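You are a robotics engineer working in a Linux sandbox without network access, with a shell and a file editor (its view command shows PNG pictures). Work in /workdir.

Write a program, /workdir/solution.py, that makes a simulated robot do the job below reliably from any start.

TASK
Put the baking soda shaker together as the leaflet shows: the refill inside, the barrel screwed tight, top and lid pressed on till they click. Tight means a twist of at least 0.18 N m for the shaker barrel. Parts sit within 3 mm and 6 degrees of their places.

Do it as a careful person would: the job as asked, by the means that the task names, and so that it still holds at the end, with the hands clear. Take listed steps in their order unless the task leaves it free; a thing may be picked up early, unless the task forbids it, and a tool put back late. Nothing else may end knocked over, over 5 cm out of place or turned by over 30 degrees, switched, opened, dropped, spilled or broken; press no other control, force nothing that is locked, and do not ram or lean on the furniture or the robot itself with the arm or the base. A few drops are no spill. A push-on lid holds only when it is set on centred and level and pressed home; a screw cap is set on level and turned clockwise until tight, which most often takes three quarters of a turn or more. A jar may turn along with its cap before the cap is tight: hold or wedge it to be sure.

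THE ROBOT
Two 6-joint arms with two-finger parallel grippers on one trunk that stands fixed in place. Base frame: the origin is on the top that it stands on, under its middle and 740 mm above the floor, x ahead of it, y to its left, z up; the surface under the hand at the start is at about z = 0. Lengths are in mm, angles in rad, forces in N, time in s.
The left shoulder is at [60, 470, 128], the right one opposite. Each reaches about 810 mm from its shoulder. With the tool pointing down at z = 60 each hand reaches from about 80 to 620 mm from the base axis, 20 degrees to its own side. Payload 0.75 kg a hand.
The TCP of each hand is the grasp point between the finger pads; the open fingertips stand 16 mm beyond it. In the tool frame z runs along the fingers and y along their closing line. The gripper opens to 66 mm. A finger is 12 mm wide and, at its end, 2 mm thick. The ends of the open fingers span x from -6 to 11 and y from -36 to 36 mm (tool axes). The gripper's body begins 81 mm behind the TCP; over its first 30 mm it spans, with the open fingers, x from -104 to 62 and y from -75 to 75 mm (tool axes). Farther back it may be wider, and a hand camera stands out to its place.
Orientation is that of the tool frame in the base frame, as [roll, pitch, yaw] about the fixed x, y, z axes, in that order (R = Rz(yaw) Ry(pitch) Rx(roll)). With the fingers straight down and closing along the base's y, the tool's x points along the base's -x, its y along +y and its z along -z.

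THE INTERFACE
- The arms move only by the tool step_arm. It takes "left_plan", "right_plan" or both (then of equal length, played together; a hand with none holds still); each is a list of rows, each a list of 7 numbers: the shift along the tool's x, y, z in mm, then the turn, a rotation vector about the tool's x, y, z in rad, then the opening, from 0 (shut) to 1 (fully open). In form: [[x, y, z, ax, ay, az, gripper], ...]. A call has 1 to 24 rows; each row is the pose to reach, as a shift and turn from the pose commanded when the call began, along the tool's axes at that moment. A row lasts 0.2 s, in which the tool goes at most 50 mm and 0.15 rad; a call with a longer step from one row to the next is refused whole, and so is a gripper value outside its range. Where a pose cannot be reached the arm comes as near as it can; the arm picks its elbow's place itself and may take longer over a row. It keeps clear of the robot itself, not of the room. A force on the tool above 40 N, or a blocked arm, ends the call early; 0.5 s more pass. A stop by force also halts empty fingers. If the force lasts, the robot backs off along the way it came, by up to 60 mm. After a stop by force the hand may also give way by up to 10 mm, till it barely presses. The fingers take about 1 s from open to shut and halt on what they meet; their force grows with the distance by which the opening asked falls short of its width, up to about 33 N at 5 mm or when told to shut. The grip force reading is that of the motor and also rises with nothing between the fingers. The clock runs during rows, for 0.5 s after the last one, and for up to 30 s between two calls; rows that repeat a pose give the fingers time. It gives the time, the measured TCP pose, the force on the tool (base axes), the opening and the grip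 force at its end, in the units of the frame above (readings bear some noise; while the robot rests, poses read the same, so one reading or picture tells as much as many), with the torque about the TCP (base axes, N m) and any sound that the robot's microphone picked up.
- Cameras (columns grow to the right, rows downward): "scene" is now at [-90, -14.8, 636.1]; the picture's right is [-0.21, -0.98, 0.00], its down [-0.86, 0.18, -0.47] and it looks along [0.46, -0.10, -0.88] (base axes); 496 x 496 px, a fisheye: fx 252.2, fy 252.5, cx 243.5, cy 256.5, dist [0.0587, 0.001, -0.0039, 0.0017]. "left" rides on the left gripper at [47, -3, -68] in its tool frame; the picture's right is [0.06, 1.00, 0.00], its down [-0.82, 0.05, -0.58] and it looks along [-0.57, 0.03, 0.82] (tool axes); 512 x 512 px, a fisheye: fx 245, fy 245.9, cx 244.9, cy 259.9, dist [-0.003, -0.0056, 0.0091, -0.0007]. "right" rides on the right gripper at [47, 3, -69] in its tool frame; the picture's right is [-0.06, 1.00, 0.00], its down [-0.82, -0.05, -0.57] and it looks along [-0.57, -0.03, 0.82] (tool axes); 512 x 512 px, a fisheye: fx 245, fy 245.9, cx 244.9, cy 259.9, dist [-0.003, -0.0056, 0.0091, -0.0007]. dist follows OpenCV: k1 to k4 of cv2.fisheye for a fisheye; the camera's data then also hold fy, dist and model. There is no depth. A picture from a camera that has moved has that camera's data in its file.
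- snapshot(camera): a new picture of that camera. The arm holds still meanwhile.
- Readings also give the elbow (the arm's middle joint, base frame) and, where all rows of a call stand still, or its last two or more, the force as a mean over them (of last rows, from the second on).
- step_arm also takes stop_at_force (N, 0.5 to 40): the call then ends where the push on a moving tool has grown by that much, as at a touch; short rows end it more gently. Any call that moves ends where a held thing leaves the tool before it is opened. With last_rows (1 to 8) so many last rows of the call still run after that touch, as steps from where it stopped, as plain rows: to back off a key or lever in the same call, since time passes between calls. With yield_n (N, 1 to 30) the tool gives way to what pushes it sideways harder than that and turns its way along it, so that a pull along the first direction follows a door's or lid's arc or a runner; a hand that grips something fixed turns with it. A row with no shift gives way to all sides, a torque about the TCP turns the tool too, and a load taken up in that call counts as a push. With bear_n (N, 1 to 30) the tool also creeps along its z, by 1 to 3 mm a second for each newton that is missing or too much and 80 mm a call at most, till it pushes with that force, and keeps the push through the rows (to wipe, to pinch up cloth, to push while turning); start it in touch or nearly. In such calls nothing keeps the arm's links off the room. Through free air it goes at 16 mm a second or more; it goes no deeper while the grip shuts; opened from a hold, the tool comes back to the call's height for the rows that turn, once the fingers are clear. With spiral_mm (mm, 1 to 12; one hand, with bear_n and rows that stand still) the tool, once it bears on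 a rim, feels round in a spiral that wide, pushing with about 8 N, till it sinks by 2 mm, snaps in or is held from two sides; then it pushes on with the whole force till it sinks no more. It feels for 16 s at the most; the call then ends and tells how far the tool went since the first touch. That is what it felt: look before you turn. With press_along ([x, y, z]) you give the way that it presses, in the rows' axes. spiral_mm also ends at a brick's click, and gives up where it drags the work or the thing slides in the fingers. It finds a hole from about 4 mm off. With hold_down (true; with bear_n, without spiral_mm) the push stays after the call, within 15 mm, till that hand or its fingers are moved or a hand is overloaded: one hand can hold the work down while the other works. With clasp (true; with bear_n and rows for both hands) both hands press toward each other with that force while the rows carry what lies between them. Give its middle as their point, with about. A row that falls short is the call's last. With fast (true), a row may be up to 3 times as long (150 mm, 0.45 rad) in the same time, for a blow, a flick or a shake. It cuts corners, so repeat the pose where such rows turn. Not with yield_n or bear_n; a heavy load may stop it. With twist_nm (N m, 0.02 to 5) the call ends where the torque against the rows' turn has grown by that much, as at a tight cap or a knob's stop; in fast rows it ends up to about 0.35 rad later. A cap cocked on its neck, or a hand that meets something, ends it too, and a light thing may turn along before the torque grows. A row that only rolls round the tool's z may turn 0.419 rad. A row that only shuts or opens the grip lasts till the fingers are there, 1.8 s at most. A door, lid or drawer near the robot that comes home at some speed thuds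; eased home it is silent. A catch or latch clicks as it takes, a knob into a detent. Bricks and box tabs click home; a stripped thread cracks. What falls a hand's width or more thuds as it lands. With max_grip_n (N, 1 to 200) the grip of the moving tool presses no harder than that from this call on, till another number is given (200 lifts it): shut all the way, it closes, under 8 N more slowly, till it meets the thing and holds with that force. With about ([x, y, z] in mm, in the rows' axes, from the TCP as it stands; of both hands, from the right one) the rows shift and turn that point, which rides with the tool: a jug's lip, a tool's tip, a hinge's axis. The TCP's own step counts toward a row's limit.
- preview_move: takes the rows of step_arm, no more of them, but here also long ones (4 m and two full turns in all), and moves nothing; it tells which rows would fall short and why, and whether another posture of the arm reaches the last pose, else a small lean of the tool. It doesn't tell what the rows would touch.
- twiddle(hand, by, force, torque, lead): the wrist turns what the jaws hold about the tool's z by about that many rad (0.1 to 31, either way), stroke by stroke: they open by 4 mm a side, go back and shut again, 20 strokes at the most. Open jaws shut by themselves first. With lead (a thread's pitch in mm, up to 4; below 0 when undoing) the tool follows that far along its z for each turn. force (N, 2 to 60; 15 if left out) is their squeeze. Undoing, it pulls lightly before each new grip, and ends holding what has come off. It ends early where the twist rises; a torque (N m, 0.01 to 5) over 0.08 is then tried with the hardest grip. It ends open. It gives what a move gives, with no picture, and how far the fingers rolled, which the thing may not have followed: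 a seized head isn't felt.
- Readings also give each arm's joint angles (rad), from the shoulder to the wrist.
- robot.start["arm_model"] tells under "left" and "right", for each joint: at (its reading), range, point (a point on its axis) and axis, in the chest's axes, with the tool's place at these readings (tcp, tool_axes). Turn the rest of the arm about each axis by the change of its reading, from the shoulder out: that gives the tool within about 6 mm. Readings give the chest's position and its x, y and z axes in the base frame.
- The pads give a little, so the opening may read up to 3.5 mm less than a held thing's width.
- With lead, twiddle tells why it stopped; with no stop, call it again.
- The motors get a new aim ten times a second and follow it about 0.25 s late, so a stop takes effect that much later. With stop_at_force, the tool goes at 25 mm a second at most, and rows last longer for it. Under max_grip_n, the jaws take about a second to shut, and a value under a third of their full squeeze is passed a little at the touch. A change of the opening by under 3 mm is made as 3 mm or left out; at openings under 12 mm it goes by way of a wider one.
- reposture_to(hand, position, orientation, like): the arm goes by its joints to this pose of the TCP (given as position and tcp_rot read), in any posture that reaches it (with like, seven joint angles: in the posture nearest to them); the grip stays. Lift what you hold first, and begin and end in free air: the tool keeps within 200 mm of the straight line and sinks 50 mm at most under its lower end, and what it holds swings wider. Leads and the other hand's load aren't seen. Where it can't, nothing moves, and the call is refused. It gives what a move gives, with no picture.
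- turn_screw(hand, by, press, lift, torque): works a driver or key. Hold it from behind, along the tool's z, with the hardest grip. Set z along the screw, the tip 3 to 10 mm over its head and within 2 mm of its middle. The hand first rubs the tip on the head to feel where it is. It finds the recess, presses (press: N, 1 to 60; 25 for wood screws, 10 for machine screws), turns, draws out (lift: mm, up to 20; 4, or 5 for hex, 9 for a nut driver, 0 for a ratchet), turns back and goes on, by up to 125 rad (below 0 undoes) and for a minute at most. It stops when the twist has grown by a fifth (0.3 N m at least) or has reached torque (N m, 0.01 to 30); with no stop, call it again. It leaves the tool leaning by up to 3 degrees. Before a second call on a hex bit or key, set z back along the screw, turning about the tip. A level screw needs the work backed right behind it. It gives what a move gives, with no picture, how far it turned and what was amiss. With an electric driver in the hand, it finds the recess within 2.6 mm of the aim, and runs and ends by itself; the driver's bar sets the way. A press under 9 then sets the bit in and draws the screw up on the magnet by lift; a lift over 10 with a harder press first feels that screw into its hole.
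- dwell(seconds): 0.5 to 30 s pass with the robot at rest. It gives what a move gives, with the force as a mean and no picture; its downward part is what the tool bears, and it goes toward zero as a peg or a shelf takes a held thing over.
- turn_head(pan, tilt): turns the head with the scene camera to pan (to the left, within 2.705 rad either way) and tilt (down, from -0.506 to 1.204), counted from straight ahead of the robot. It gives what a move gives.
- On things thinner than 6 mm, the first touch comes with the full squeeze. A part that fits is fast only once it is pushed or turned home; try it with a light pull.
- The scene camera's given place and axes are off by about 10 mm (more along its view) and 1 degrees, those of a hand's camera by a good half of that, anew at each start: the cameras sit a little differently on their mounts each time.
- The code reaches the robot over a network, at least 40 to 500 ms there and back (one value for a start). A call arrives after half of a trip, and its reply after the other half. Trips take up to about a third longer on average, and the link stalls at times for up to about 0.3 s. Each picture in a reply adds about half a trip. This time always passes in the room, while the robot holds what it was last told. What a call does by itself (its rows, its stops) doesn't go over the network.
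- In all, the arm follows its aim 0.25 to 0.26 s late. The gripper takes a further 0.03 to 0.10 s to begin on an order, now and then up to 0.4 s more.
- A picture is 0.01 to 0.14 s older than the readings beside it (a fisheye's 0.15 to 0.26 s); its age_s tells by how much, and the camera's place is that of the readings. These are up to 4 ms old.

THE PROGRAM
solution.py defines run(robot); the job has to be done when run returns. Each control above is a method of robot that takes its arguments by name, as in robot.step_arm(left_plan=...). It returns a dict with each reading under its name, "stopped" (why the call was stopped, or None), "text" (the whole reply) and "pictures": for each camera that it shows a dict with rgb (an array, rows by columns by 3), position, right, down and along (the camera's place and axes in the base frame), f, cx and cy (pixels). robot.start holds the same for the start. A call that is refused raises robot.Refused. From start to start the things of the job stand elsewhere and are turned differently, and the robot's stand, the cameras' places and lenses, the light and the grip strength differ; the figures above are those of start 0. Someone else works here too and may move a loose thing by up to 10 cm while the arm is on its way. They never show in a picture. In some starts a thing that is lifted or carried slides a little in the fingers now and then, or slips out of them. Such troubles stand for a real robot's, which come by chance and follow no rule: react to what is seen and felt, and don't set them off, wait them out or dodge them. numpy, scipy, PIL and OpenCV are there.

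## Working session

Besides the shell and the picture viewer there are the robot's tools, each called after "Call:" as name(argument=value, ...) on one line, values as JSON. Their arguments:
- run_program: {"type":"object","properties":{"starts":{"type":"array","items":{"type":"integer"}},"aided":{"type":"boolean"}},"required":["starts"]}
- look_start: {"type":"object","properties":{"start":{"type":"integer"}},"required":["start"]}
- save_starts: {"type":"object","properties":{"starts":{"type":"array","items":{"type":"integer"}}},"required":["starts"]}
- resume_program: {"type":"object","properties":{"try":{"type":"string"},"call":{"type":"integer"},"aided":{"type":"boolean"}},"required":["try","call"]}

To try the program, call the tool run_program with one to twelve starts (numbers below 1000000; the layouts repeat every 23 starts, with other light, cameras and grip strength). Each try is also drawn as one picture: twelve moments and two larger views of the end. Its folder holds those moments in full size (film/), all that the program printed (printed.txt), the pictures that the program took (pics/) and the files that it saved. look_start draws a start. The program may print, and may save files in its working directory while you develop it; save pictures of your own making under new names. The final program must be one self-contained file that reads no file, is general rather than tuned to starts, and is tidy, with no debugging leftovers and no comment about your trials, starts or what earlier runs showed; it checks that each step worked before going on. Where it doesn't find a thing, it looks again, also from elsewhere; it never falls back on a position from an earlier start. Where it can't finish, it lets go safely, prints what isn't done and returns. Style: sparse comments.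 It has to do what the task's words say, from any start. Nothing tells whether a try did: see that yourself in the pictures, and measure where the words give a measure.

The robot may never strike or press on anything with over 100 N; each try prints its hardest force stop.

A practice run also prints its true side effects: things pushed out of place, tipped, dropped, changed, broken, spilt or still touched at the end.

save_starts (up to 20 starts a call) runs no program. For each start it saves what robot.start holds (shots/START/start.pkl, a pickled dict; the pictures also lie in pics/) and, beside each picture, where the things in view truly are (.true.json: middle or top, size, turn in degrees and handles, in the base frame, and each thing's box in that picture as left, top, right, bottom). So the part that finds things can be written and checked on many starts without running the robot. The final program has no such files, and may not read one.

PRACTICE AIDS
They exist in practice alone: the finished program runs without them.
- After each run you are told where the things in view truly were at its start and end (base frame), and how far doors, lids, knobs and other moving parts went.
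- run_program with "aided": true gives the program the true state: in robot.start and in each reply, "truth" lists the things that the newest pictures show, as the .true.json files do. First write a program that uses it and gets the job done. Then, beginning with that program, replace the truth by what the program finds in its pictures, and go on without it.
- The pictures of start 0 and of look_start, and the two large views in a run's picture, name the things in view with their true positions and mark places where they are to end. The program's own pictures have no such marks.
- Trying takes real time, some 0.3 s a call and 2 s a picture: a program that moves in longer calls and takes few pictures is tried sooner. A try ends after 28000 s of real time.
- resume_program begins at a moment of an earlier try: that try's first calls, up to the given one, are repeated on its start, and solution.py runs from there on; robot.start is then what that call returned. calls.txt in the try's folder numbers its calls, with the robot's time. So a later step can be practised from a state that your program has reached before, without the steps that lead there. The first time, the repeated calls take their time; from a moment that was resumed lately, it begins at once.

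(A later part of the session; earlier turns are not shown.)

```bash
cd /workdir; sed -n 305,420p src/e_job.py
```

```text
            raise Dropped(f'the {self.held.name} is no longer in the fingers')
        self.held = arm.to_tool(fit.body)

    def carry_pose(self, foot, axis, R):
        R = swing(R @ self.load.axis, axis) @ R
        return foot - R @ self.load.foot, R

    def free_spot(self, site):
        """A place on the board for the held part, clear of the others and of where the shaker is built."""
        spots = np.stack(np.meshgrid(np.arange(200, 460, 15), np.arange(-440, 441, 15), [BOARD_TOP]), -1).reshape(-1, 3)
        gaps = [norm((spots - other.middle)[:, :2]) for other in self.parts.values()] + [norm((spots - site)[:, :2]) - 40]
        reach = norm((spots - self.arm.shoulder)[:, :2])
        score = np.minimum(np.min(gaps, 0), 115) - 0.08 * norm(spots - self.carried.middle) - np.maximum(abs(reach - 360) - 110, 0)
        return spots[np.argmax(score - 1000 * (self.board.inside(spots) < 50))]

    def put_down(self, spot):
        arm, name = self.arm, self.held.name
        level = self.carry_pose(spot, UP, arm.R)[1]
        options = []
        for yaw in np.arange(-np.pi, np.pi, 0.2):
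            p, R = self.carry_pose(spot, UP, rot(UP * yaw) @ level)
            q = arm.posture(p, R)
            if q is not None and arm.posture(p + 60 * UP, R) is not None:
                options.append((min(self.room(p, R), 25) - 2 * abs(q[5]) - 4 * abs(q[3]), p, R))
        if not options:
            raise Failed(f'no way to put the {name} down')
        _, p, R = max(options, key=lambda option: option[0])
        self.travel(p + 25 * UP, R)
        self.see_held(arm.look(), 1.5)
        p, R = self.carry_pose(spot, UP, R)
        arm.move(p + 8 * UP, R, step=8)
        for _ in range(3):
            height = arm.p[2]
            arm.move(p - 2 * UP, R, step=3, free=False)
            SAY('  down', self.carried.foot, arm.force)  #dbg
            if arm.p[2] < p[2] + 1.5 or arm.p[2] > height - 1:
                break
        body = self.carried
        self.release(HOLDS[name].opening, [body], 20)
        self.parts[name] = self.board.stand(name, body.foot)

    def release(self, opening, bodies, gap):
        """Lets go, and draws the fingers back till they are clear of the bodies."""
        arm, held, self.held = self.arm, self.held, None
        hold = HOLDS[held.name]
        arm.set_grip(opening)
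        back = TIP - min(((body.hull() - arm.p) @ arm.R[:, 2]).min() for body in bodies) + gap
        arm.move(arm.p - max(back, 0) * arm.R[:, 2], step=10, free=False)
        if hold.inside and opening > hold.opening:
            arm.set_grip(hold.width + 4)
            if hold.holds(arm.width):
                self.held = held
                raise Failed(f'the {held.name} stays on the fingers')

    # The place for the shaker

    def clearances(self, site):
        return {name: norm((body.middle - site)[:2]) - (90 if name in ORDER[1:4] else 122)
                for name, body in self.parts.items() if name != 'cup'}

    def choose_site(self):
        """A place on the board that both hands reach, with few parts in the way."""
        best = np.inf, None
        for x in range(200, 301, 10):
            for y in range(-60, 61, 10):
                site = np.array([x, y, BOARD_TOP])
                reach = max(norm((site - arm.shoulder)[:2]) for arm in self.arms)
                gaps = self.clearances(site).values()
                cost = 40 * sum(gap < 0 for gap in gaps) + 0.2 * reach - 0.3 * min([15] + [gap for gap in gaps if gap >= 0])
                if reach < 525 and self.board.inside(site) > 42 and cost < best[0]:
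                    best = cost, site
        SAY('site', best)  #dbg
        if best[1] is None:
            raise Failed('there is no place to build the shaker')
        return best[1]

    def tune(self, arm):
        """Looks at the standing cup from all round, to learn the errors of this arm's readings."""
        self.use(arm)
        sightings, cup, bearing = [], self.cup, arm.bearing(self.cup.foot)
        for roll, back, side, gap in ((-1.5, 15, 0, 35), (-1.5, 55, 0, 12), (0, 0, 0, 8), (0, 75, 0, 5), (0, 45, 40, 25), (0, 45, -40, 25),
                                      (0, 40, 0, 70), (1.5, 0, 0, 15), (1.5, 50, 0, 15)):
            R = downward(bearing + roll * arm.sign)
            p = cup.top + R @ [back, side, -TIP - gap]
            if arm.posture(p, R) is not None and self.room(p, R, 'cup') > 12:
                (arm.move if sightings else self.travel)(p, R)
                cup = self.find([cup], *((3, 1.5) if sightings else (8, 4)))
                sightings.append((arm.q, arm.to_tool(cup)))
        if len(sightings) < 4 or not arm.tune(sightings, self.cup):
            raise Failed(f'the {arm.side} camera does not make out the cup')

    def set_cup(self):
        if not self.count:
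            site = self.choose_site()
            if self.held:
                self.put_down(site if self.held.name == 'cup' else self.free_spot(site))
            for name, gap in self.clearances(site).items():
                if gap < 0:
                    self.pick(name)
                    self.put_down(self.free_spot(site))
            if norm(self.parts['cup'].foot - site) > 8:
                self.pick('cup')
                self.put_down(site)
            self.survey('cup')
            if norm(self.parts['cup'].top - site - SHAPES['cup'].height * UP) > 20:
                raise Failed('the cup does not stand where it was put')
            self.cup, self.count = self.parts.pop('cup'), 1
            self.site = self.cup.foot
        for arm in self.arms[::-1]:
            if not arm.tuned:
                self.tune(arm)

    # Building it

    def see_stack(self, view, shift, loose=None):
        """Updates the shaker's place. A loose part, one that is not on its seat, is taken as a screen."""
```

```bash
cd /workdir; cat src/a_geom.py src/c_arm.py
```

```text
"""Assembles the baking soda shaker: cup, refill, seal, barrel, band, sieve, top, lid."""
from contextlib import suppress
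from dataclasses import dataclass
from functools import cache, partial

import cv2
import numpy as np
from scipy.optimize import least_squares
from scipy.spatial.transform import Rotation

UP = np.array([0.0, 0.0, 1.0])
BOARD_SIZE = np.array([410.0, 800.0])
BOARD_TOP = 9.0
TIP = 16.0
OPEN = 66.0


def rot(w):
    return Rotation.from_rotvec(w).as_matrix()


def rotvec(R):
    return Rotation.from_matrix(R).as_rotvec()


def norm(v):
    return np.linalg.norm(v, axis=-1)


def unit(v):
    return v / (np.linalg.norm(v, axis=-1, keepdims=True) + 1e-12)


def across(v, axis):
    return v - (v @ axis)[..., None] * axis


def angle(a, b):
    return np.degrees(np.arctan2(norm(np.cross(a, b)), a @ b))


def swing(a, b):
    return rot(unit(np.cross(a, b)) * np.radians(angle(a, b)))


def downward(yaw):
    return rot(UP * yaw) @ np.diag([-1.0, 1.0, -1.0])


@dataclass(frozen=True)
class Shape:
    """A round part: tubes (inner radius, outer radius, z from, z to) and visible rings (radius, z, weight)."""
    tubes: tuple
    rings: tuple
    seat: float

    @property
    def height(self):
        return max(t[3] for t in self.tubes)

    @property
    def radius(self):
        return max(t[1] for t in self.tubes)


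SHAPES = {
    'cup': Shape(((0, 29.4, 0, 4), (23.5, 29.4, 4, 39.7), (23.5, 25.3, 39.7, 57.8)),
                 ((29.9, 0, 0.7), (29.9, 4.6, 0.5), (29.3, 39.7, 1), (25.4, 39.9, 0.6), (25.3, 57.8, 0.6), (23.5, 57.8, 1.3)), 0.0),
    'refill': Shape(((0, 21.3, 0, 81.4),), ((21.3, 1.5, 0.6), (21.3, 81.4, 1)), 5.0),
    'seal': Shape(((26.9, 29.4, 0, 8),), ((29.3, 0.4, 1), (29.3, 7.6, 1), (27, 0.4, 0.8), (27, 7.6, 0.8)), 40.0),
    'barrel': Shape(((26.4, 29.6, 0, 12.7), (23.3, 26.3, 12.7, 58)),
                    ((29.6, 0, 0.8), (29.6, 12.7, 0.6), (26.5, 12.9, 0.7), (26.3, 58, 1), (23.3, 58, 1), (23.3, 12.7, 0.6), (26.4, 0, 0.8)), 48.0),
    'band': Shape(((28, 29.9, 0, 28),), ((29.9, 0, 1), (29.9, 28, 1), (28, 0, 1), (28, 28, 0.6)), 60.7),
    'sieve': Shape(((0, 20.7, 0, 7.4), (0, 26.5, 7.4, 15)), ((20.7, 0, 0.4), (26.5, 7.4, 0.5), (26.5, 15, 1), (18.9, 15, 0.7)), 98.6),
    'top': Shape(((0, 29.7, 0, 22.3), (0, 20.8, 22.3, 31)), ((29.7, 0, 0.8), (29.7, 22.3, 1), (20.8, 31, 0.6), (21, 22.5, 0.4)), 93.8),
    'lid': Shape(((0, 24.7, 0, 11.8),), ((24.7, 0, 0.7), (24.7, 11.8, 1)), 117.5),
}
ORDER = list(SHAPES)


@dataclass(frozen=True)
class Body:
    """A part, placed by the middle of its foot and its axis."""
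    name: str
    foot: np.ndarray
    axis: np.ndarray

    @property
    def shape(self):
        return SHAPES[self.name]

    @property
    def middle(self):
        return self.at(self.shape.height / 2)

    @property
    def top(self):
        return self.at(self.shape.height)

    def at(self, z):
        return self.foot + z * self.axis

    def moved(self, shift, R=np.eye(3), about=np.zeros(3)):
        return Body(self.name, about + R @ (self.foot - about) + shift, R @ self.axis)

    def cast(self, starts, rays, grow=0.0):
        """The multiple of each ray at which it meets the part, or infinity."""
        P = starts - self.foot
        z, dz = P @ self.axis, rays @ self.axis + 1e-9
        P, D = across(P, self.axis), across(rays, self.axis)
        square = (D * D).sum(-1) + 1e-12
        nearest = -(P * D).sum(-1) / square
        miss = (P * P).sum(-1) - square * nearest ** 2
        first = np.inf
        for inner, outer, z0, z1 in self.shape.tubes:
            t0, t1 = (z0 - grow - z) / dz, (z1 + grow - z) / dz
            wall, bore = (np.sqrt(np.maximum(r * r - miss, 0) / square) for r in (outer + grow, inner and inner - grow))
            t = np.maximum(np.maximum(np.minimum(t0, t1), 0), nearest - wall)
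            t = np.where(abs(t - nearest) < bore, nearest + bore, t)
            first = np.minimum(first, np.where(t < np.minimum(np.maximum(t0, t1), nearest + wall), t, np.inf))
        return first

    def hides(self, points, eye, grow=-0.15):
        return self.cast(points, eye - points, grow) < 1

    def outline(self, eye, count=90):
        """Points, tangents and weights of the edges that can be seen from eye."""
        side = across(eye - self.foot, self.axis) + 1e-6
        u, far = unit(side), norm(side)
        v = np.cross(self.axis, u)
        t = (np.arange(count) + 0.5)[:, None] * 2 * np.pi / count
        radial, tangent = np.cos(t) * u + np.sin(t) * v, np.cos(t) * v - np.sin(t) * u
        rows = [(self.at(z) + r * radial, tangent, np.full(count, w)) for r, z, w in self.shape.rings]
        for _, r, z0, z1 in self.shape.tubes:
            if far > 1.02 * r and z1 - z0 > 5.5:
                zs = np.arange(z0 + 1.5, z1 - 1, 180 / count)[:, None]
                weight = np.full(len(zs), np.clip(1.5 * far / norm(eye - self.middle), 0.3, 1))
                for sign in (1, -1):
                    rim = r * (u * r / far + sign * v * np.sqrt(1 - (r / far) ** 2))
                    rows.append((self.at(zs) + rim, np.tile(sign * self.axis, (len(zs), 1)), weight))
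        points, tangents, weights = (np.concatenate(column) for column in zip(*rows))
        seen = ~self.hides(points, eye)
        return points[seen], tangents[seen], weights[seen]

    def distance(self, points):
        P = points - self.middle
        side = norm(across(P, self.axis)) - self.shape.radius
        height = abs(P @ self.axis) - self.shape.height / 2
        return np.hypot(np.maximum(side, 0), np.maximum(height, 0)) + np.minimum(np.maximum(side, height), 0)

    def hull(self):
        u = unit(np.cross(self.axis, [0.6, 0.7, 0.3]))
        t = np.arange(12)[:, None] * np.pi / 6
        ring = self.shape.radius * (np.cos(t) * u + np.sin(t) * np.cross(self.axis, u))
        return np.concatenate([ring + self.foot, ring + self.middle, ring + self.top])


def stack_on(cup, count):
    return [Body(name, cup.at(SHAPES[name].seat), cup.axis) for name in ORDER[:count]]


@dataclass(frozen=True)
class Board:
    middle: np.ndarray
    yaw: float

    def margins(self, point):
        local = (point[..., :2] - self.middle) @ rot(UP * self.yaw)[:2, :2]
        return BOARD_SIZE / 2 - abs(local), np.sign(local)

    def inside(self, point):
        return self.margins(point)[0].min(-1)

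    def outward(self, point):
        margins, signs = self.margins(point)
        return rot(UP * self.yaw)[:, margins.argmin()] * signs[margins.argmin()]

    def support(self, point):
        return BOARD_TOP * (self.inside(point) > -10)

    def stand(self, name, point):
        return Body(name, np.r_[point[:2], self.support(point)], UP)

    def lean(self, name, point):
        """The part with its foot there, tilted over the board's edge."""
        radius = SHAPES[name].tubes[0][1]
        slope = BOARD_TOP / (radius + np.clip(-self.inside(point), 0, radius))
        return Body(name, np.r_[point[:2], radius * slope], unit(UP + slope * self.outward(point)))

    def bears(self, body):
        """Whether the part could rest like this, as far as its place is known."""
        radius, tilt = body.shape.tubes[0][1], angle(body.axis, UP)
        off = abs(self.inside(body.foot) + radius / 2) - radius / 2
        return tilt > 60 or (off < 6 if tilt > 5 else off > -6)

    def lay(self, name, point, yaw):
        shape, axis = SHAPES[name], rot(UP * yaw)[:, 0]
        return Body(name, np.r_[point[:2], self.support(point) + shape.radius] - axis * shape.height / 2, axis)


class Failed(Exception):
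    pass


class Dropped(Failed):
    pass


# Edges of one finger in the tool frame, with y counted from the half opening: far edge, tip, outer edge.
FINGER_EDGES = np.array([[[-1.1, -0.06, 15.9], [-22.5, 5.97, -42.0]],
                         [[7.0, -0.07, 16.4], [-1.5, -0.07, 16.2]],
                         [[8.9, 2.67, 15.3], [16.8, 20.2, -24.3]]])
JOINTS = [0, 1, 3, 4, 5, 6]
SAG = np.array([0.0, -14.0, -12.0, 0.0, 1.0, 0.0]) / 1000
STICK = np.array([3.5, 11.0, 9.0, 3.0, 5.0, 2.5]) / 1000
SLACK = np.array([5.0, 10.0]) / 1000
STIFFNESS = 300e3
# Likely errors of an arm's readings: six joint offsets, shift and tilt of the tool, shift of the base.
ERRORS = np.array([0.01, 0.012, 0.012, 0.045, 0.035, 0.06, 0.4, 0.4, 0.004, 0.004, 6.0, 6.0, 2.0])
NOMINAL = np.zeros(len(ERRORS))


def finger_edges(width):
    points, tangents = [], []
    for side in (1, -1):
        for (a, b), count, outward in zip(FINGER_EDGES, (24, 8, 18), (-1, -1, 1)):
            points.append((np.linspace(a, b, count) + [0, width / 2, 0]) * [1, side, 1])
            tangents.append(np.tile(unit(b - a) * [1, side, 1] * side * outward, (count, 1)))
    return np.concatenate(points), np.concatenate(tangents)


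class Arm:
    """One arm, with a model of its joints that is corrected by what its camera sees."""

    def __init__(self, robot, side):
        self.robot, self.side = robot, side
        self.sign = 1 if side == 'left' else -1
        model, chest = robot.start['arm_model'][side], np.array(robot.start['chest position'])
        self.q0 = np.array(model['at'])[JOINTS]
        self.limits = np.array(model['range'])[JOINTS]
        self.pivots = np.array(model['point'])[JOINTS] + chest
        self.axes = unit(np.array(model['axis'])[JOINTS])
        self.tool0 = np.array(model['tcp']) + chest, rot(rotvec(np.array(model['tool_axes']).T))
        self.shoulder = self.pivots[1]
        self.errors, self.trim, self.stick = NOMINAL, np.zeros(6), STICK
        self.grip = 1.0
        self.heard = ''
        self.mount, self.tuned = None, False
        self.home = np.array([300.0, 470.0 * self.sign, 230.0])
        self.read(robot.start)
        self.aim = self.reading

    def forward(self, q, errors=None):
        errors = self.errors if errors is None else errors
        R, t, axes, pivots = np.eye(3), errors[10:], [], []
        for axis, pivot, turn in zip(self.axes, self.pivots, rot(self.axes * (q + errors[:6] - self.q0)[:, None])):
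            axes.append(R @ axis)
            pivots.append(R @ pivot + t)
            t, R = t + R @ (pivot - turn @ pivot), R @ turn
        p, R, axes = R @ self.tool0[0] + t, R @ self.tool0[1], np.array(axes)
        p = p + R[:, :2] @ errors[6:8]
        return p, R @ rot([*errors[8:10], 0]), np.vstack([np.cross(axes, p - np.array(pivots)).T, axes.T])

    def inverse(self, p, R, q, errors=None):
        for _ in range(30):
            p_now, R_now, J = self.forward(q, errors)
            miss = np.r_[p - p_now, rotvec(R @ R_now.T)]
            if norm(miss[:3]) + 300 * norm(miss[3:]) < 0.005:
                return q
            step = np.linalg.lstsq(J, miss, rcond=None)[0]
            q = q + step * min(1, 0.3 / abs(step).max())
        return None

    def bearing(self, p):
        return np.arctan2(p[1] - self.shoulder[1], p[0] - self.shoulder[0])

    def allows(self, q, margin=0.1):
        return q is not None and (abs(q - self.limits.mean(1)) < np.ptp(self.limits, axis=1) / 2 - margin).all() \
            and q[2] > 0.3 + margin and q[4] > 0.2 + margin

    def posture(self, p, R, margin=0.15):
        """Joint angles for a pose in the usual elbow-up posture, or None if it is out of reach."""
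        bearing = self.bearing(p - 200 * R[:, 2])
        roll = rotvec(R @ (swing(-UP, R[:, 2]) @ downward(bearing)).T) @ -R[:, 2]
        q = self.inverse(p, R, np.array([-self.sign * bearing, 0.1, 1.6, 0, 1.4, self.sign * roll]))
        return q if self.allows(q, margin) else None

    def read(self, reply):
        self.reply = reply
        self.reading = np.array(reply[self.side + '_position']), Rotation.from_euler('xyz', reply[self.side + '_tcp_rot']).as_matrix()
        self.width = reply[self.side + '_width']
        self.force = np.array(reply[self.side + '_ft_force'])
        self.torque = np.array(reply[self.side + '_ft_torque'])
        q = np.array(reply[self.side + '_joint angles'])[JOINTS]
        exact = self.inverse(*self.reading, q, NOMINAL)
        self.q = q if exact is None else exact
        self.p, self.R, _ = self.forward(self.q)
        self.heard += ' '.join(line for line in reply['text'].split('\n') if line.startswith('heard'))

    def lead(self, q, way=0, push=0):
        """The commanded pose that brings the joints to q against weight and friction, pushing down with push."""
        p, _, J = self.forward(q)
        load = np.ones(6)
        load[1] = norm((p - self.shoulder)[:2]) / 450
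        return self.forward(q + load * (SAG + way * self.stick) + self.trim - push * J[2] / STIFFNESS, NOMINAL)[:2]

    def play(self, poses, **options):
        """Sends commanded poses; False if the call ended early."""
        for first in range(0, len(poses), 24):
            p0, R0 = self.aim
            part = poses[first:first + 24]
            rows = [[*map(float, R0.T @ (p - p0)), *map(float, rotvec(R0.T @ R)), self.grip] for p, R in part]
            reply = self.robot.step_arm(**{self.side + '_plan': rows}, **options)
            self.read(reply)
            self.aim = part[-1]
            if reply['stopped'] or 'out of reach' in reply['text']:
                nearest = min(part, key=lambda pose: norm(rotvec(pose[1].T @ self.reading[1])))
                self.aim = nearest if 'twist_nm' in options and 'measured one' not in reply['text'] else self.reading
                if 'left the tool' in reply['text']:
                    raise Dropped('it slipped out of the fingers')
                return False
        return True

    def follow(self, path, pushes=0, rest=0, **options):
        """Plays a path of joint angles that begins at the present ones."""
        poses = [self.aim]
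        ways = np.clip(np.diff(path, axis=0) * (len(path) - 1) / 0.001, -1, 1)
        for q, way, push in zip(path[1:], ways, np.broadcast_to(pushes, len(ways))):
            (p0, R0), (p, R) = poses[-1], self.lead(q, way, push)
            shift, twist = p - p0, rotvec(R0.T @ R)
            count = int(max(norm(shift) / 49, norm(twist) / 0.148)) + 1
            poses += [(p0 + shift * k / count, R0 @ rot(twist * k / count)) for k in range(1, count + 1)]
        done = self.play(poses[1:] + poses[-1:] * rest, **options)
        TRACE('move', side=self.side, start=path[0], want=path[-1], got=self.q, way=way, push=push, err=self.p - self.forward(path[-1])[0], F=self.force)  #dbg
        return done

    def line(self, p, R, step=35.0, start=None, goal=None):
        """Joint angles along a straight line; given those at its end, the tool turns as the joints would turn it."""
        path = [self.q if start is None else start]
        p0, R0, _ = self.forward(path[0])
        twist = rotvec(R0.T @ R)
        turn = norm(twist) if goal is None else max(norm(twist), abs(goal - path[0])[[3, 5]].max())
        count = int(max(norm(p - p0) / step, turn / 0.11)) + 1
        for share in np.arange(1, count + 1) / count:
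            R = R0 @ rot(twist * share) if goal is None else self.forward(path[0] + (goal - path[0]) * share)[1]
            path.append(self.inverse(p0 + (p - p0) * share, R, path[-1]))
            if not self.allows(path[-1], 0.0):
                return None

    def move(self, p, R=None, step=35.0, lever=TIP, free=True):
        """Goes straight to a pose. The wrist stands in for turns of base and shoulder too small to beat their friction."""
        R = self.R if R is None else R
        path = self.line(p, R, step)
        if path is None:
            raise Failed(f'the {self.side} hand cannot reach {np.round(p)}')
        spared = (self.q - path)[:, :2] * (abs(self.q - path)[:, :2].max(0) < SLACK)
        J = self.forward(path[-1])[2]
        J = J[:3] + np.cross(J[3:].T, lever * R[:, 2]).T
        path[:, :2] += spared
        path[:, 2:5] -= np.linalg.solve(J[:, 2:5], J[:, :2] @ spared.T).T
        if not self.follow(path, rest=int(norm(p - self.p) > 10 * (len(path) - 1))):
            raise Failed(f'the {self.side} hand was stopped')
        self.miss = path[-1] - self.q, np.sign(path[-1] - path[-2])
        if free:
            self.learn()

    def learn(self):
        """Adapts to what the last move, made in free air, fell short by."""
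        miss, way = self.miss
        self.trim = np.clip(self.trim + 0.25 * miss, -0.02, 0.02)
        self.stick = np.clip(self.stick + 0.08 * way * miss, 0.5 * STICK, 2 * STICK)

    def settle(self, p, R, side=0.7, height=2.0, tries=3, lever=TIP, **options):
        for _ in range(tries):
            self.move(p, R, lever=lever, **options)
            miss = R.T @ (p - self.p + lever * (R - self.R)[:, 2])
            if norm(miss[:2]) < side and abs(miss[2]) < height:
                break

    def jump(self, q):
        """Goes by the joints through free air, which also makes the commanded pose known again."""
        p, R = self.lead(q)
        euler = Rotation.from_matrix(R).as_euler('xyz')
        like = np.insert(q, 2, 0).tolist()
        self.read(self.robot.reposture_to(hand=self.side, position=p.tolist(), orientation=euler.tolist(), like=like))
        self.aim = p, R

    def tune(self, sightings, body):
        """Fits the errors of the readings to views of a body, each as joint angles and its pose in the tool frame."""
        def misses(x):
            rows = [x]
            for q, seen in sightings:
                p, R, _ = self.forward(q, x * ERRORS)
                rows += [(p + R @ seen.top - body.top) / [0.3, 0.3, 0.6], (R @ seen.axis - body.axis)[:2] / 0.012]
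            return np.concatenate(rows)
        result = least_squares(misses, self.errors / ERRORS, loss='soft_l1', f_scale=1.5)
        self.tuned = np.percentile(abs(result.fun), 80) < 3
        if self.tuned:
            self.errors = result.x * ERRORS
            self.p, self.R, _ = self.forward(self.q)
        SAY('tune', self.side, self.errors * np.where(ERRORS < 1, 1000, 1), '\n', result.fun[len(ERRORS):].reshape(-1, 5).T)  #dbg
        return self.tuned

    def set_grip(self, width, force=200):
        self.grip = float(np.clip(width / OPEN, 0, 1))
        for _ in range(4):
            before = self.width
            self.play([self.aim], max_grip_n=force)
            if abs(self.width - before) < 0.3 or abs(self.width - width) < 2:
                break

    def calibrate(self):
        """Finds the camera's place on the hand from the outline of the open fingers."""
        view = View(self.robot.snapshot(camera=self.side)['pictures'][self.side])
        view.eye, view.R = self.R.T @ (view.eye - self.p), self.R.T @ view.R
        if view.align(*finger_edges(self.width), 1.5) > 0.75:
            self.mount = view.eye, view.R
        return self.mount

    def look(self):
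        view = View(self.robot.snapshot(camera=self.side)['pictures'][self.side])
        self.place_camera(view)
        TRACE('look', side=self.side, view=view, p=self.p, R=self.R, width=self.width, mount=self.mount, q=self.q, errors=self.errors)  #dbg
        return view

    def place_camera(self, view):
        view.eye, view.R = self.p + self.R @ self.mount[0], self.R @ self.mount[1]
        mask = np.zeros(view.rgb.shape[:2], np.uint8)
        points = view.pixel(finger_edges(self.width)[0] @ self.R.T + self.p)
        for finger in (points[:50], points[50:]):
            far, tip, outer = finger[:24], finger[24:32], finger[32:]
            wide = np.sign(outer[-1, 0] - tip[0, 0]) * 400
            polygon = np.vstack([far[::-1], tip[::-1], outer, outer[-1] + [wide, -15], [outer[-1, 0] + wide, 600], [far[-1, 0], 600]])
            cv2.fillPoly(mask, [np.round(polygon).astype(np.int32)], 1)
        view.fingers = cv2.dilate(mask, np.ones((7, 7), np.uint8)), self.p, self.R[:, 1], self.width

    def to_tool(self, body):
        return body.moved(-self.R.T @ self.p, self.R.T)

    def from_tool(self, body):
        return body.moved(self.p, self.R)
```

```bash
cd /workdir; cat src/b_view.py src/d_scene.py
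```

```text
class View:
    """A fisheye picture with its camera's pose."""

    def __init__(self, picture):
        self.rgb = picture['rgb']
        self.focal = np.array([picture['f'], picture['fy']])
        self.centre = np.array([picture['cx'], picture['cy']])
        self.dist = np.array(picture['dist'])
        self.eye = np.array(picture['position'], float)
        self.R = rot(rotvec(np.array([picture['right'], picture['down'], picture['along']]).T))
        self.image = cv2.GaussianBlur(self.rgb.astype(np.float32), (0, 0), 0.7)
        self.floor = 0.15 * np.percentile(self.image, 70)
        dark = cv2.GaussianBlur(self.image.max(2), (0, 0), 1.5) < 9
        rows, columns = np.indices(dark.shape)
        dark &= np.hypot(columns - self.centre[0], rows - self.centre[1]) > 235
        self.blind = cv2.dilate(dark.astype(np.uint8), np.ones((13, 13), np.uint8))
        self.blind[[0, 1, 2, -3, -2, -1]] = self.blind[:, [0, 1, 2, -3, -2, -1]] = 1
        self.fingers = None
        self.maps = None

    def stretch(self, theta):
        return 1 + np.polyval([*self.dist[::-1], 0], theta * theta)

    def pixel(self, points):
        X = (points - self.eye) @ self.R
        r = np.hypot(X[..., 0], X[..., 1]) + 1e-9
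        theta = np.arctan2(r, X[..., 2])
        return self.centre + self.focal * X[..., :2] * (theta * self.stretch(theta) / r)[..., None]

    def ray(self, pixels):
        m = (np.asarray(pixels, float) - self.centre) / self.focal
        r = norm(m) + 1e-9
        theta = r
        for _ in range(8):
            theta = r / self.stretch(theta)
        return np.concatenate([m * (np.sin(theta) / r)[..., None], np.cos(theta)[..., None]], -1) @ self.R.T

    def sample(self, pixels, image=None):
        image = self.image if image is None else image
        flat = pixels.reshape(-1, 2).astype(np.float32)
        grid = np.concatenate([flat, np.zeros((1024 - len(flat) % 1024, 2), np.float32)]).reshape(-1, 1024, 2)
        values = cv2.remap(image, grid, None, cv2.INTER_LINEAR, borderMode=cv2.BORDER_REPLICATE)
        return values.reshape((-1,) + image.shape[2:])[:len(flat)].reshape(pixels.shape[:-1] + image.shape[2:])

    def sees(self, points):
        pixels = self.pixel(points)
        seen = self.sample(pixels, self.blind) == 0
        if self.fingers:
            mask, tcp, closing, width = self.fingers
            seen &= (self.sample(pixels, mask) == 0) | (abs((points - tcp) @ closing) < width / 2 - 1.5)
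        return seen

    def normals(self, points, tangents):
        pixels = self.pixel(points)
        t = unit(self.pixel(points + 0.05 * tangents) - pixels)
        return pixels, t[:, ::-1] * [1, -1]

    def slopes(self, points, normals):
        """Pixels along the normals for each mm that the points move."""
        here = self.pixel(points)
        return np.stack([((self.pixel(points + 0.01 * e) - here) * normals).sum(1) / 0.01 for e in np.eye(3)], 1)

    def nearest_edges(self, pixels, normals, reach, image=None):
        """Offset and contrast of the likeliest smooth edge along each normal; a grey image must brighten along it."""
        offsets = np.arange(-int(2 * reach + 2), int(2 * reach + 2) + 0.1, 0.5)
        steps = np.r_[offsets[0] - 0.5, offsets, offsets[-1] + 0.5]
        line = pixels[:, None] + steps[:, None] * normals[:, None]
        along = 1.5 * (normals[:, ::-1] * [1, -1])[:, None]
        strip = self.sample(np.stack([line - along, line, line + along]), image).mean(0)
        change, level = strip[:, 2:] - strip[:, :-2], strip[:, 1:-1]
        i = np.arange(len(pixels))
        if image is None:
            linked = (norm(np.diff(pixels, axis=0)) < 12) & ((normals[1:] * normals[:-1]).sum(1) > 0.9)
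            trio = change[np.stack([i - np.r_[False, linked], i, i + np.r_[linked, False]])]
            mean = trio.mean(0)
            change, level = norm(mean) - 0.8 * norm(trio - mean).mean(0), level.mean(-1)
        change = np.maximum(change, 0)
        contrast = change / (level + self.floor)
        peak = (change[:, 1:-1] >= change[:, :-2]) & (change[:, 1:-1] > change[:, 2:])
        merit = peak * np.sqrt(np.minimum(contrast[:, 1:-1], 0.25)) * np.exp(-0.5 * (offsets[1:-1] / reach) ** 2)
        k = merit.argmax(1) + 1
        a, b, c = change[i, k - 1], change[i, k], change[i, k + 1]
        found = merit.max(1) > 0
        return found * (offsets[k] + 0.25 * (a - c) / np.minimum(a - 2 * b + c, -1e-6)), found * contrast[i, k]

    def align(self, points, tangents, step):
        """Moves the camera till a dark outline whose place is known fits the picture; gives the share that fits."""
        eye, R, grey = self.eye, self.R, self.image.mean(2)
        soft = cv2.GaussianBlur(np.log(grey + 10), (0, 0), 2)
        normals = self.normals(points, tangents)[1]
        line = np.arange(-14, 15) * step
        shifts = np.stack(np.meshgrid(line[2:-2], line[4:-4], line), -1).reshape(-1, 3)
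        pixels = self.pixel(points[::2] - shifts[:, None])
        rise = self.sample(pixels + 3 * normals[::2], soft) - self.sample(pixels - 3 * normals[::2], soft)
        self.eye = eye + shifts[np.minimum(rise, 0.8).mean(1).argmax()]
        hold = np.diag([0.008] * 3 + [2500] * 3)
        for reach in (4, 3, 2, 1.5, 1, 1):
            pixels, normals = self.normals(points, tangents)
            offsets, contrast = self.nearest_edges(pixels, normals, reach, grey)
            slopes = self.slopes(points, normals)
            J = -np.hstack([slopes, np.cross(points - self.eye, slopes)])
            JW = J.T * (np.clip(contrast / 0.1, 0, 1) / (1 + (2 * offsets / reach) ** 2))
            change = np.linalg.solve(JW @ J + hold, JW @ offsets - hold @ np.r_[self.eye - eye, rotvec(self.R @ R.T)])
            self.eye, self.R = self.eye + change[:3], rot(change[3:]) @ self.R
        return np.mean((abs(offsets) < 0.6) & (contrast > 0.05))

    def edge_sums(self, pixels, normals, weights, reach):
        """Mean contrast across an outline for each shift of it by up to reach pixels."""
        if self.maps is None:
            gx, gy = (cv2.Sobel(self.image, cv2.CV_32F, i, 1 - i, scale=1 / 8) for i in (1, 0))
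            level = cv2.GaussianBlur(self.image.mean(2), (0, 0), 1.5) + self.floor
            xx, xy, yy = ((a * b).sum(2) / level ** 2 for a, b in ((gx, gx), (gx, gy), (gy, gy)))
            maps = []
            for t in np.arange(8) * np.pi / 8:
                c, s = float(np.cos(t)), float(np.sin(t))
                contrast = np.sqrt(np.clip(xx * c * c + 2 * xy * c * s + yy * s * s, 0, 0.01))
                maps.append(cv2.GaussianBlur(contrast * (1 - self.blind), (0, 0), 0.9))
            self.maps = np.pad(maps - 0.7 * np.roll(maps, 4, 0), ((0, 0), (150, 150), (150, 150)))
        turns = np.round(np.arctan2(normals[:, 1], normals[:, 0]) * 8 / np.pi).astype(int) % 8
        total = np.zeros((2 * reach + 1,) * 2, np.float32)
        for k, (x, y), w in zip(turns, np.round(pixels).astype(int) + 150, weights.tolist()):
            total += w * self.maps[k, y - reach:y + reach + 1, x - reach:x + reach + 1]
        return total / (weights.sum() + 5)


def visible_edges(view, body, others, count=90):
    points, tangents, weights = body.outline(view.eye, count)
    seen = view.sees(points)
    for other in others:
        if other is not body:
            seen &= ~other.hides(points, view.eye, 0.1)
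    return points[seen], tangents[seen], weights[seen]


def spread(bodies, shift, tilt, own=None, R=np.eye(3), pivot=None):
    """Covariance of the bodies' poses: a shared shift (mm) and tilt (degrees) along R, and each one's own (side, height, tilt)."""
    pivot = bodies[-1].top if pivot is None else pivot
    link = np.zeros((6 * len(bodies), 6))
    private = np.zeros((6 * len(bodies),) * 2)
    for i, body in enumerate(bodies):
        link[6 * i:6 * i + 6] = np.eye(6)
        link[6 * i:6 * i + 3, 3:] = np.cross(np.eye(3), body.middle - pivot).T
        side, height, lean = own[i] if own else (0.01, 0.01, 0.01)
        axial = np.outer(body.axis, body.axis)
        private[6 * i:6 * i + 3, 6 * i:6 * i + 3] = side ** 2 * (np.eye(3) - axial) + height ** 2 * axial
        private[6 * i + 3:6 * i + 6, 6 * i + 3:6 * i + 6] = np.radians(lean) ** 2 * np.eye(3)
    root = link @ np.kron(np.eye(2), R) * np.r_[np.broadcast_to(shift, 3), np.radians(np.broadcast_to(tilt, 3))]
    return root @ root.T + private


COARSE = (2.5, 2, 1.5, 1.2, 1, 0.8, 0.8)
FINE = (1.5, 1.5, 1.2, 1, 0.8, 0.8)


@dataclass
class Fit:
    bodies: list
    match: float
    merit: float

    @property
    def body(self):
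        return self.bodies[-1]


def shares(pixels, normals):
    """Less than one where outlines run over the same edge in the picture."""
    apart = pixels[:, None] - pixels
    aside = (apart * normals[:, None]).sum(-1)
    near = np.exp(-(apart * apart).sum(-1) / 50) * (abs(aside) < 1.3) * (abs(normals @ normals.T) > 0.9)
    i = np.arange(len(pixels))
    return (near * (abs(i[:, None] - i) < 7)).sum(1) / near.sum(1)


def refine(view, bodies, expected, cov, screens=(), reaches=COARSE):
    """Fits the bodies' edges to the picture, held near the expected poses."""
    stiffness = np.linalg.inv(cov)
    for reach in reaches:
        edges = [visible_edges(view, body, [*bodies, *screens]) for body in bodies]
        points, tangents, weights = (np.concatenate(column) for column in zip(*edges))
        if len(points) < 10:
            return Fit(expected, 0.0, -np.inf)
        owner = np.repeat(np.arange(len(bodies)), [len(edge[0]) for edge in edges])
        pixels, normals = view.normals(points, tangents)
        offsets, contrast = view.nearest_edges(pixels, normals, reach)
        strength = weights * np.clip((contrast - 0.006) / 0.035, 0, 1)
        slopes = view.slopes(points, normals)
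        J = np.zeros((len(points), len(bodies), 6))
        middles = np.array([body.middle for body in bodies])[owner]
        J[np.arange(len(points)), owner] = np.hstack([slopes, np.cross(points - middles, slopes)])
        J = J.reshape(len(points), -1)
        JW = J.T * (2 * strength / reach ** 2 / (1 + (2 * offsets / reach) ** 2))
        off = np.concatenate([[*(b.middle - e.middle), *np.cross(e.axis, b.axis)] for b, e in zip(bodies, expected)])
        step = np.linalg.solve(JW @ J + stiffness, JW @ offsets - stiffness @ off)
        bodies = [b.moved(x[:3], rot(x[3:]), b.middle) for b, x in zip(bodies, step.reshape(-1, 6))]
    share = shares(pixels, normals)
    hits, total = (share * strength * np.exp(-0.5 * (offsets / 0.6) ** 2)).sum(), share @ weights
    return Fit(bodies, hits / (total + 5), hits - 0.2 * total - 0.7 * off @ stiffness @ off)


def locate(view, expected, shift, tilt, screens=(), keep=4, **priors):
    """Searches for bodies that lie within about twice shift (mm) and tilt (degrees) of the expected poses."""
    cov = spread(expected, shift, tilt, **priors)
    shift, tilt = np.max(shift), np.max(tilt)
    pivot = expected[-1].top
    sight, far = unit(pivot - view.eye), norm(pivot - view.eye)
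    reach = int(np.clip(2.2 * shift * view.focal[0] / far, 3, 110))
    u = unit(np.cross(expected[-1].axis, sight))
    v = np.cross(expected[-1].axis, u)
    leans = [np.zeros(3)]
    for ring in np.arange(3.0, min(1.6 * tilt, 10) + 0.1, 3.0):
        turns = np.linspace(0, 2 * np.pi, 6, endpoint=False) + ring
        leans += [np.radians(ring) * (np.cos(t) * u + np.sin(t) * v) for t in turns]
    steps = int(min(2 * shift, 24) / (0.022 * far))
    shifts = np.arange(-reach, reach + 1) * far / view.focal[0] / shift
    penalty = 0.0006 * (shifts[:, None] ** 2 + shifts ** 2)
    guesses = []
    for lean in leans:
        for depth in np.arange(-steps, steps + 1) * 0.022 * far:
            bodies = [b.moved(depth * sight, rot(lean), pivot) for b in expected]
            edges = [visible_edges(view, b, [*bodies, *screens], 48) for b in bodies]
            points, tangents, weights = (np.concatenate(column) for column in zip(*edges))
            if len(points) > 10:
                sums = view.edge_sums(*view.normals(points, tangents), weights, reach) - penalty
                row, column = np.unravel_index(sums.argmax(), sums.shape)
                turn = swing(sight, view.ray(view.pixel(pivot) + [column - reach, row - reach]))
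                guesses.append((sums.max(), [b.moved(0, turn, view.eye) for b in bodies]))
    guesses.sort(key=lambda guess: -guess[0])
    starts = [expected] + [bodies for _, bodies in guesses[:keep]]
    best = max((refine(view, bodies, expected, cov, screens) for bodies in starts), key=lambda fit: fit.merit)
    for lean in np.radians([3.0, 1.5] if tilt < 2.5 else [6.0, 3.0, 1.5]):
        starts = [[b.moved(0, rot(lean * way), best.body.top) for b in best.bodies] for way in (u, -u, v, -v)]
        best = max([best] + [refine(view, bodies, expected, cov, screens, FINE) for bodies in starts], key=lambda fit: fit.merit)
    TRACE('fit', view=view, bodies=best.bodies, matches=[best.match], expected=expected, screens=list(screens), shift=shift, tilt=tilt, cov=cov)  #dbg
    return best


# The mix of log red, green and blue that marks a part, and the value from which on it does.
TINTS = {'seal': ((1, -1, 0), 0.45), 'top': ((-1, 1, 0), 0.25), 'lid': ((0, 1, -1), 0.6)}


class Tint:
    """Where a picture has the colour of a part, in the neighbourhood of that part."""

    def __init__(self, view, body, screens=()):
        mix, level = TINTS[body.name]
        turns = np.linspace(-1, 1, 110) * (body.shape.radius + 18) / norm(body.middle - view.eye)
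        sight = unit(body.middle - view.eye)
        u = unit(np.cross(sight, view.R[:, 1]))
        rays = (sight + turns[:, None, None] * u + turns[:, None] * np.cross(sight, u)).reshape(-1, 3)
        self.eye, self.rays = view.eye, rays[view.sees(view.eye + 1000 * rays)]
        self.values = np.clip((np.log(view.sample(view.pixel(self.eye + self.rays)) + 8) @ mix - level) / 0.15, -1, 1)
        self.depths = np.min([np.full(len(self.rays), 1e4)] + [other.cast(self.eye, self.rays) for other in screens], 0)

    def under(self, body):
        return self.values[body.cast(self.eye, self.rays) < self.depths]

    def share(self, body):
        values = self.under(body)
        return (values > 0).sum() / (len(values) + 10)

    def fit(self, guesses):
        body = max(guesses, key=lambda guess: self.under(guess).sum())
        steps = np.vstack([np.eye(5), -np.eye(5)]) * [0.5, 0.5, 1, 0.03, 0.03]
        for size in (2, 2, 1, 1, 1, 1, 0.5, 0.5, 0.5, 0.5):
            options = [body.moved(step[:3], rot([*step[3:], 0]), body.middle) for step in size * steps]
            body = max([body, *options], key=lambda option: self.under(option).sum())
        return body


def search(view, guesses, *spreads, screens=(), **priors):
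    """The best fit of one part near any of the guesses; its match is nil if the part's colour isn't there."""
    fits = [locate(view, [guess], *spreads, screens, **priors) for guess in guesses]
    fit = max(fits, key=lambda fit: fit.merit)
    if fit.body.name in TINTS and Tint(view, fit.body, screens).share(fit.body) < 0.45:
        fit.match = 0.0
    return fit


SHOULDERS = np.array([[60.0, 470.0], [60.0, -470.0]])
PLATE = 102.5
# Log colour to brightness, red over green, green over blue.
FEATURES = np.array([[1 / 3, 1, 0], [1 / 3, -1, 1], [1 / 3, 0, -1]], np.float32)
# Mean and spread of these and of the grain: for the parts against the table, and for the bare top in light and shade.
LOOKS = {'hollow': ((-1.6, 0.03, 0.0, 1.5), (0.5, 0.05, 0.06, 0.5)), 'cup': ((-0.38, 0.05, 0.06, 1.4), (0.25, 0.05, 0.08, 0.5)),
         'refill': ((0.17, 0.01, 0.03, 1.1), (0.2, 0.04, 0.04, 0.6)), 'seal': ((-0.52, 0.42, 0.2, 1.4), (0.16, 0.12, 0.06, 0.5)),
         'barrel': ((-0.02, 0.025, 0.02, 1.3), (0.2, 0.03, 0.04, 0.5)), 'band': ((-0.95, 0.05, 0.06, 1.5), (0.33, 0.05, 0.07, 0.5)),
         'sieve': ((-0.08, 0.025, 0.015, 1.4), (0.22, 0.03, 0.04, 0.5)), 'top': ((-0.55, -0.62, 0.07, 1.2), (0.18, 0.25, 0.06, 0.6)),
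         'lid': ((-0.2, 0.18, 0.88, 0.9), (0.13, 0.04, 0.25, 0.6))}
BARE = ((0.85, ((0, 0, 0, 0.25), (0.05, 0.015, 0.018, 0.3))), (0.15, ((-0.3, 0.01, 0.01, 0.4), (0.3, 0.025, 0.03, 0.35))),
        (0.08, ((-0.12, 0, 0, 1.3), (0.2, 0.03, 0.04, 0.4))))


def plate_edges():
    """The sides of the arms' eight-sided foot plates that the scene camera sees."""
    points, tangents = [], []
    for x, y in SHOULDERS:
        for turn, z in ((0, 10), (45, 5), (90, 0), (135, 0)):
            out, along, _ = rot(UP * np.radians(turn) * -np.sign(y)).T
            points.append([x, y, z] + PLATE * out + np.linspace(-32, 32, 10)[:, None] * along)
            tangents.append(np.tile(-along, (10, 1)))
    return np.concatenate(points), np.concatenate(tangents)


def find_board(view):
    x, y = np.meshgrid(np.arange(40.0, 650, 2), np.arange(-640.0, 640, 2))
    colours = np.log(view.sample(view.pixel(np.stack([x, y, 0 * x + BOARD_TOP], -1))) + 4)
    warmth = colours[..., 0] - colours[..., 2]
    table, wood = (np.median(warmth[(abs(x - middle) < 45) & (abs(y) < 300)]) for middle in (85, 430))
    mask = cv2.morphologyEx((abs(warmth - wood) < (wood - table) / 2).astype(np.uint8), cv2.MORPH_OPEN, np.ones((9, 9), np.uint8))
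    _, labels, stats, _ = cv2.connectedComponentsWithStats(mask)
    mask = labels == 1 + stats[1:, cv2.CC_STAT_AREA].argmax()
    middle, size, turn = cv2.minAreaRect(np.float32(np.column_stack([x[mask], y[mask]])))
    if abs(np.sort(size) - BOARD_SIZE).max() > 35:
        return None
    return Board(np.array(middle) + [(BOARD_SIZE[0] + 6 - min(size)) / 2, 0], np.radians((turn + 45) % 90 - 45))


def density(features, mean, deviation):
    return np.exp(-0.5 * (((features - np.float32(mean)) / np.float32(deviation)) ** 2).sum(-1)) / np.prod(deviation)


class Survey:
    """Tells from a picture of the whole table where the parts lie."""

    def __init__(self, view, board):
        self.view, self.board = view, board
        self.rays = view.ray(np.indices(view.blind.shape)[::-1].transpose(1, 2, 0))
        ground = view.eye + self.rays * ((BOARD_TOP / 2 - view.eye[2]) / np.minimum(self.rays[..., 2], -0.01))[..., None]
        x, y, inside = ground[..., 0], abs(ground[..., 1]), board.inside(ground)
        arms = (np.hypot(x - 60, y - 470) < 115) | (x < 145) & (y > 440) | (x < 60) & (y > 385)
        mast = (np.hypot(x, y) < 56) | (x < 0) & (y < 60 - x / 2)
        free = (x > -70) & (x < 555) & (y < 640) & ~arms & ~mast & view.sees(ground)
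        colours = np.log(view.image + 4) @ FEATURES
        table, wood = (np.median(colours[free & (side * inside > 8)], 0) for side in (-1, 1))
        plain = table + (wood - table) * cv2.GaussianBlur(np.float32(inside > 0), (0, 0), 1)[..., None]
        uneven = np.uint8(np.clip(128 + 200 * (colours - plain) * free[..., None], 0, 255))
        colours -= (cv2.medianBlur(uneven, 55) - np.float32(128)) / 200
        grain = cv2.GaussianBlur(abs(cv2.Laplacian(colours[..., 0], cv2.CV_32F)), (0, 0), 1.5)
        grain = np.minimum(np.log(grain / np.median(grain[free]) + 0.3), 1.5)[..., None]
        bare, covered = (np.concatenate([colours - base, grain], -1) for base in (plain, table))
        likely = {name: density(covered, *look) + 1 for name, look in LOOKS.items()}
        background = sum(share * density(bare, *look) for share, look in BARE) + 0.03 * np.max(list(likely.values()), 0) + 1
        self.odds = {name: free * np.float32(np.clip(np.log(value / background), -3, 3)) for name, value in likely.items()}
        self.bare, self.covered, self.free = bare, covered, free  #dbg

    def spots(self, name):
        """The pixels round which the picture looks most like the part."""
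        odds = np.max([self.odds[key] for key in (name, 'hollow', 'barrel')], 0) if name == 'cup' else self.odds[name]
        likeness = cv2.GaussianBlur(np.maximum(odds, 0), (0, 0), 6)
        rows, columns = np.nonzero((likeness == cv2.dilate(likeness, np.ones((9, 9), np.uint8))) & (likeness > 0.15))
        return np.column_stack([columns, rows])[np.argsort(-likeness[rows, columns])[:12]]

    def score(self, bodies, reach):
        """The evidence for the bodies at the best shift within reach, and the pixel of the first one's middle there."""
        middle = self.view.pixel(bodies[0].middle)
        x, y = np.round(middle).astype(int)
        half = int(self.view.focal[0] * (60 if len(bodies) == 1 else 105) / norm(bodies[0].middle - self.view.eye))
        if not all(half + reach <= value < len(self.rays) - half - reach for value in (x, y)):
            return 0, 0, middle
        rays = self.rays[y - half:y + half + 1, x - half:x + half + 1]
        depths = np.array([body.cast(self.view.eye, rays, 0.4) for body in bodies])
        covered = np.isfinite(depths).any(0)
        wide, near = (cv2.dilate(np.uint8(covered), cv2.getStructuringElement(cv2.MORPH_ELLIPSE, (size, size))) for size in (9, 3))
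        total = 0
        for body, depth in zip(bodies, depths):
            shown = covered & (depth == depths.min(0))
            masks = {body.name: shown}
            if body.name == 'cup':
                hollow = norm(across(self.view.eye + rays * np.minimum(depth, 1e4)[..., None] - body.foot, body.axis)) < 23.6
                masks = {'cup': shown & ~hollow, 'hollow': shown & hollow}
            for name, mask in masks.items():
                odds = self.odds[name][y - half - reach:y + half + reach + 1, x - half - reach:x + half + reach + 1]
                total = total + cv2.matchTemplate(odds, np.float32(mask), cv2.TM_CCORR)
                total = total - cv2.matchTemplate(np.maximum(odds, 0), np.float32(wide - near), cv2.TM_CCORR) * 0.8 * mask.sum() / covered.sum()
        points, tangents, weights = (np.concatenate(column) for column in zip(*(visible_edges(self.view, b, bodies, 36) for b in bodies)))
        if len(points) < 10:
            return 0, 0, middle
        total = total / (3 * covered.sum()) + 15 * self.view.edge_sums(*self.view.normals(points, tangents), weights, reach)
        _, best, _, shift = cv2.minMaxLoc(total)
        return best, covered.sum(), middle + shift - reach

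    def fit(self, place, count, spot):
        """Slides the part that place(point) sets down till it explains the picture round a pixel best."""
        point = np.array([300.0, 0, 0])
        for reach in (12, 3, 0):
            for _ in range(2):
                middle, ray = place(point).middle, self.view.ray(spot)
                point = point + self.view.eye + ray * (middle[2] - self.view.eye[2]) / ray[2] - middle
            body = place(point)
            bodies = stack_on(body, count) if body.name == 'cup' else [body]
            if reach:
                score, area, spot = self.score(bodies, reach)
        return (score - 0.12 * (body.axis[2] < 0.5)) * self.board.bears(body), area, bodies

    def places(self, name, count):
        yield partial(self.board.stand, name)
        yield partial(self.board.lean, name)
        if SHAPES[name].height > 25 and (name != 'cup' or count == 1):
            for yaw in np.arange(0, np.pi if name in ('refill', 'band') else 2 * np.pi, np.pi / 8):
                yield partial(self.board.lay, name, yaw=yaw)

    def clash(self, bodies, others):
        sight = bodies[0].middle + np.linspace(0, 140, 15)[:, None] * unit(self.view.eye - bodies[0].middle)
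        return any((other.distance(sight) < np.r_[18, np.zeros(14)]).any() for other in others)

    def find(self, names, count, doubted):
        """The named parts as far as they are seen, the cup with the first count parts. Doubted places weigh less."""
        choices = [(0.0, [])]
        self.fits = {}  #dbg
        for name in names:
            options = []
            self.fits[name] = []  #dbg
            for spot in self.spots(name):
                score, area, bodies = max((self.fit(place, count, spot) for place in self.places(name, count)), key=lambda fit: fit[0])
                self.fits[name].append((score, area, bodies))  #dbg
                score -= 0.65 + 0.25 * sum(body.name == name and norm(body.middle - bodies[0].middle) < 20 for body in doubted)
                options += [(score * area, bodies)] * int(score > 0)
            choices += [(total + gain, taken + [bodies]) for total, taken in choices for gain, bodies in options
                        if not any(self.clash(bodies, other) or self.clash(other, bodies) for other in taken)]
            choices = sorted(choices, key=lambda choice: -choice[0])[:60]
        self.choices = choices  #dbg
        return {bodies[0].name: bodies[0] for bodies in choices[0][1]}
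```

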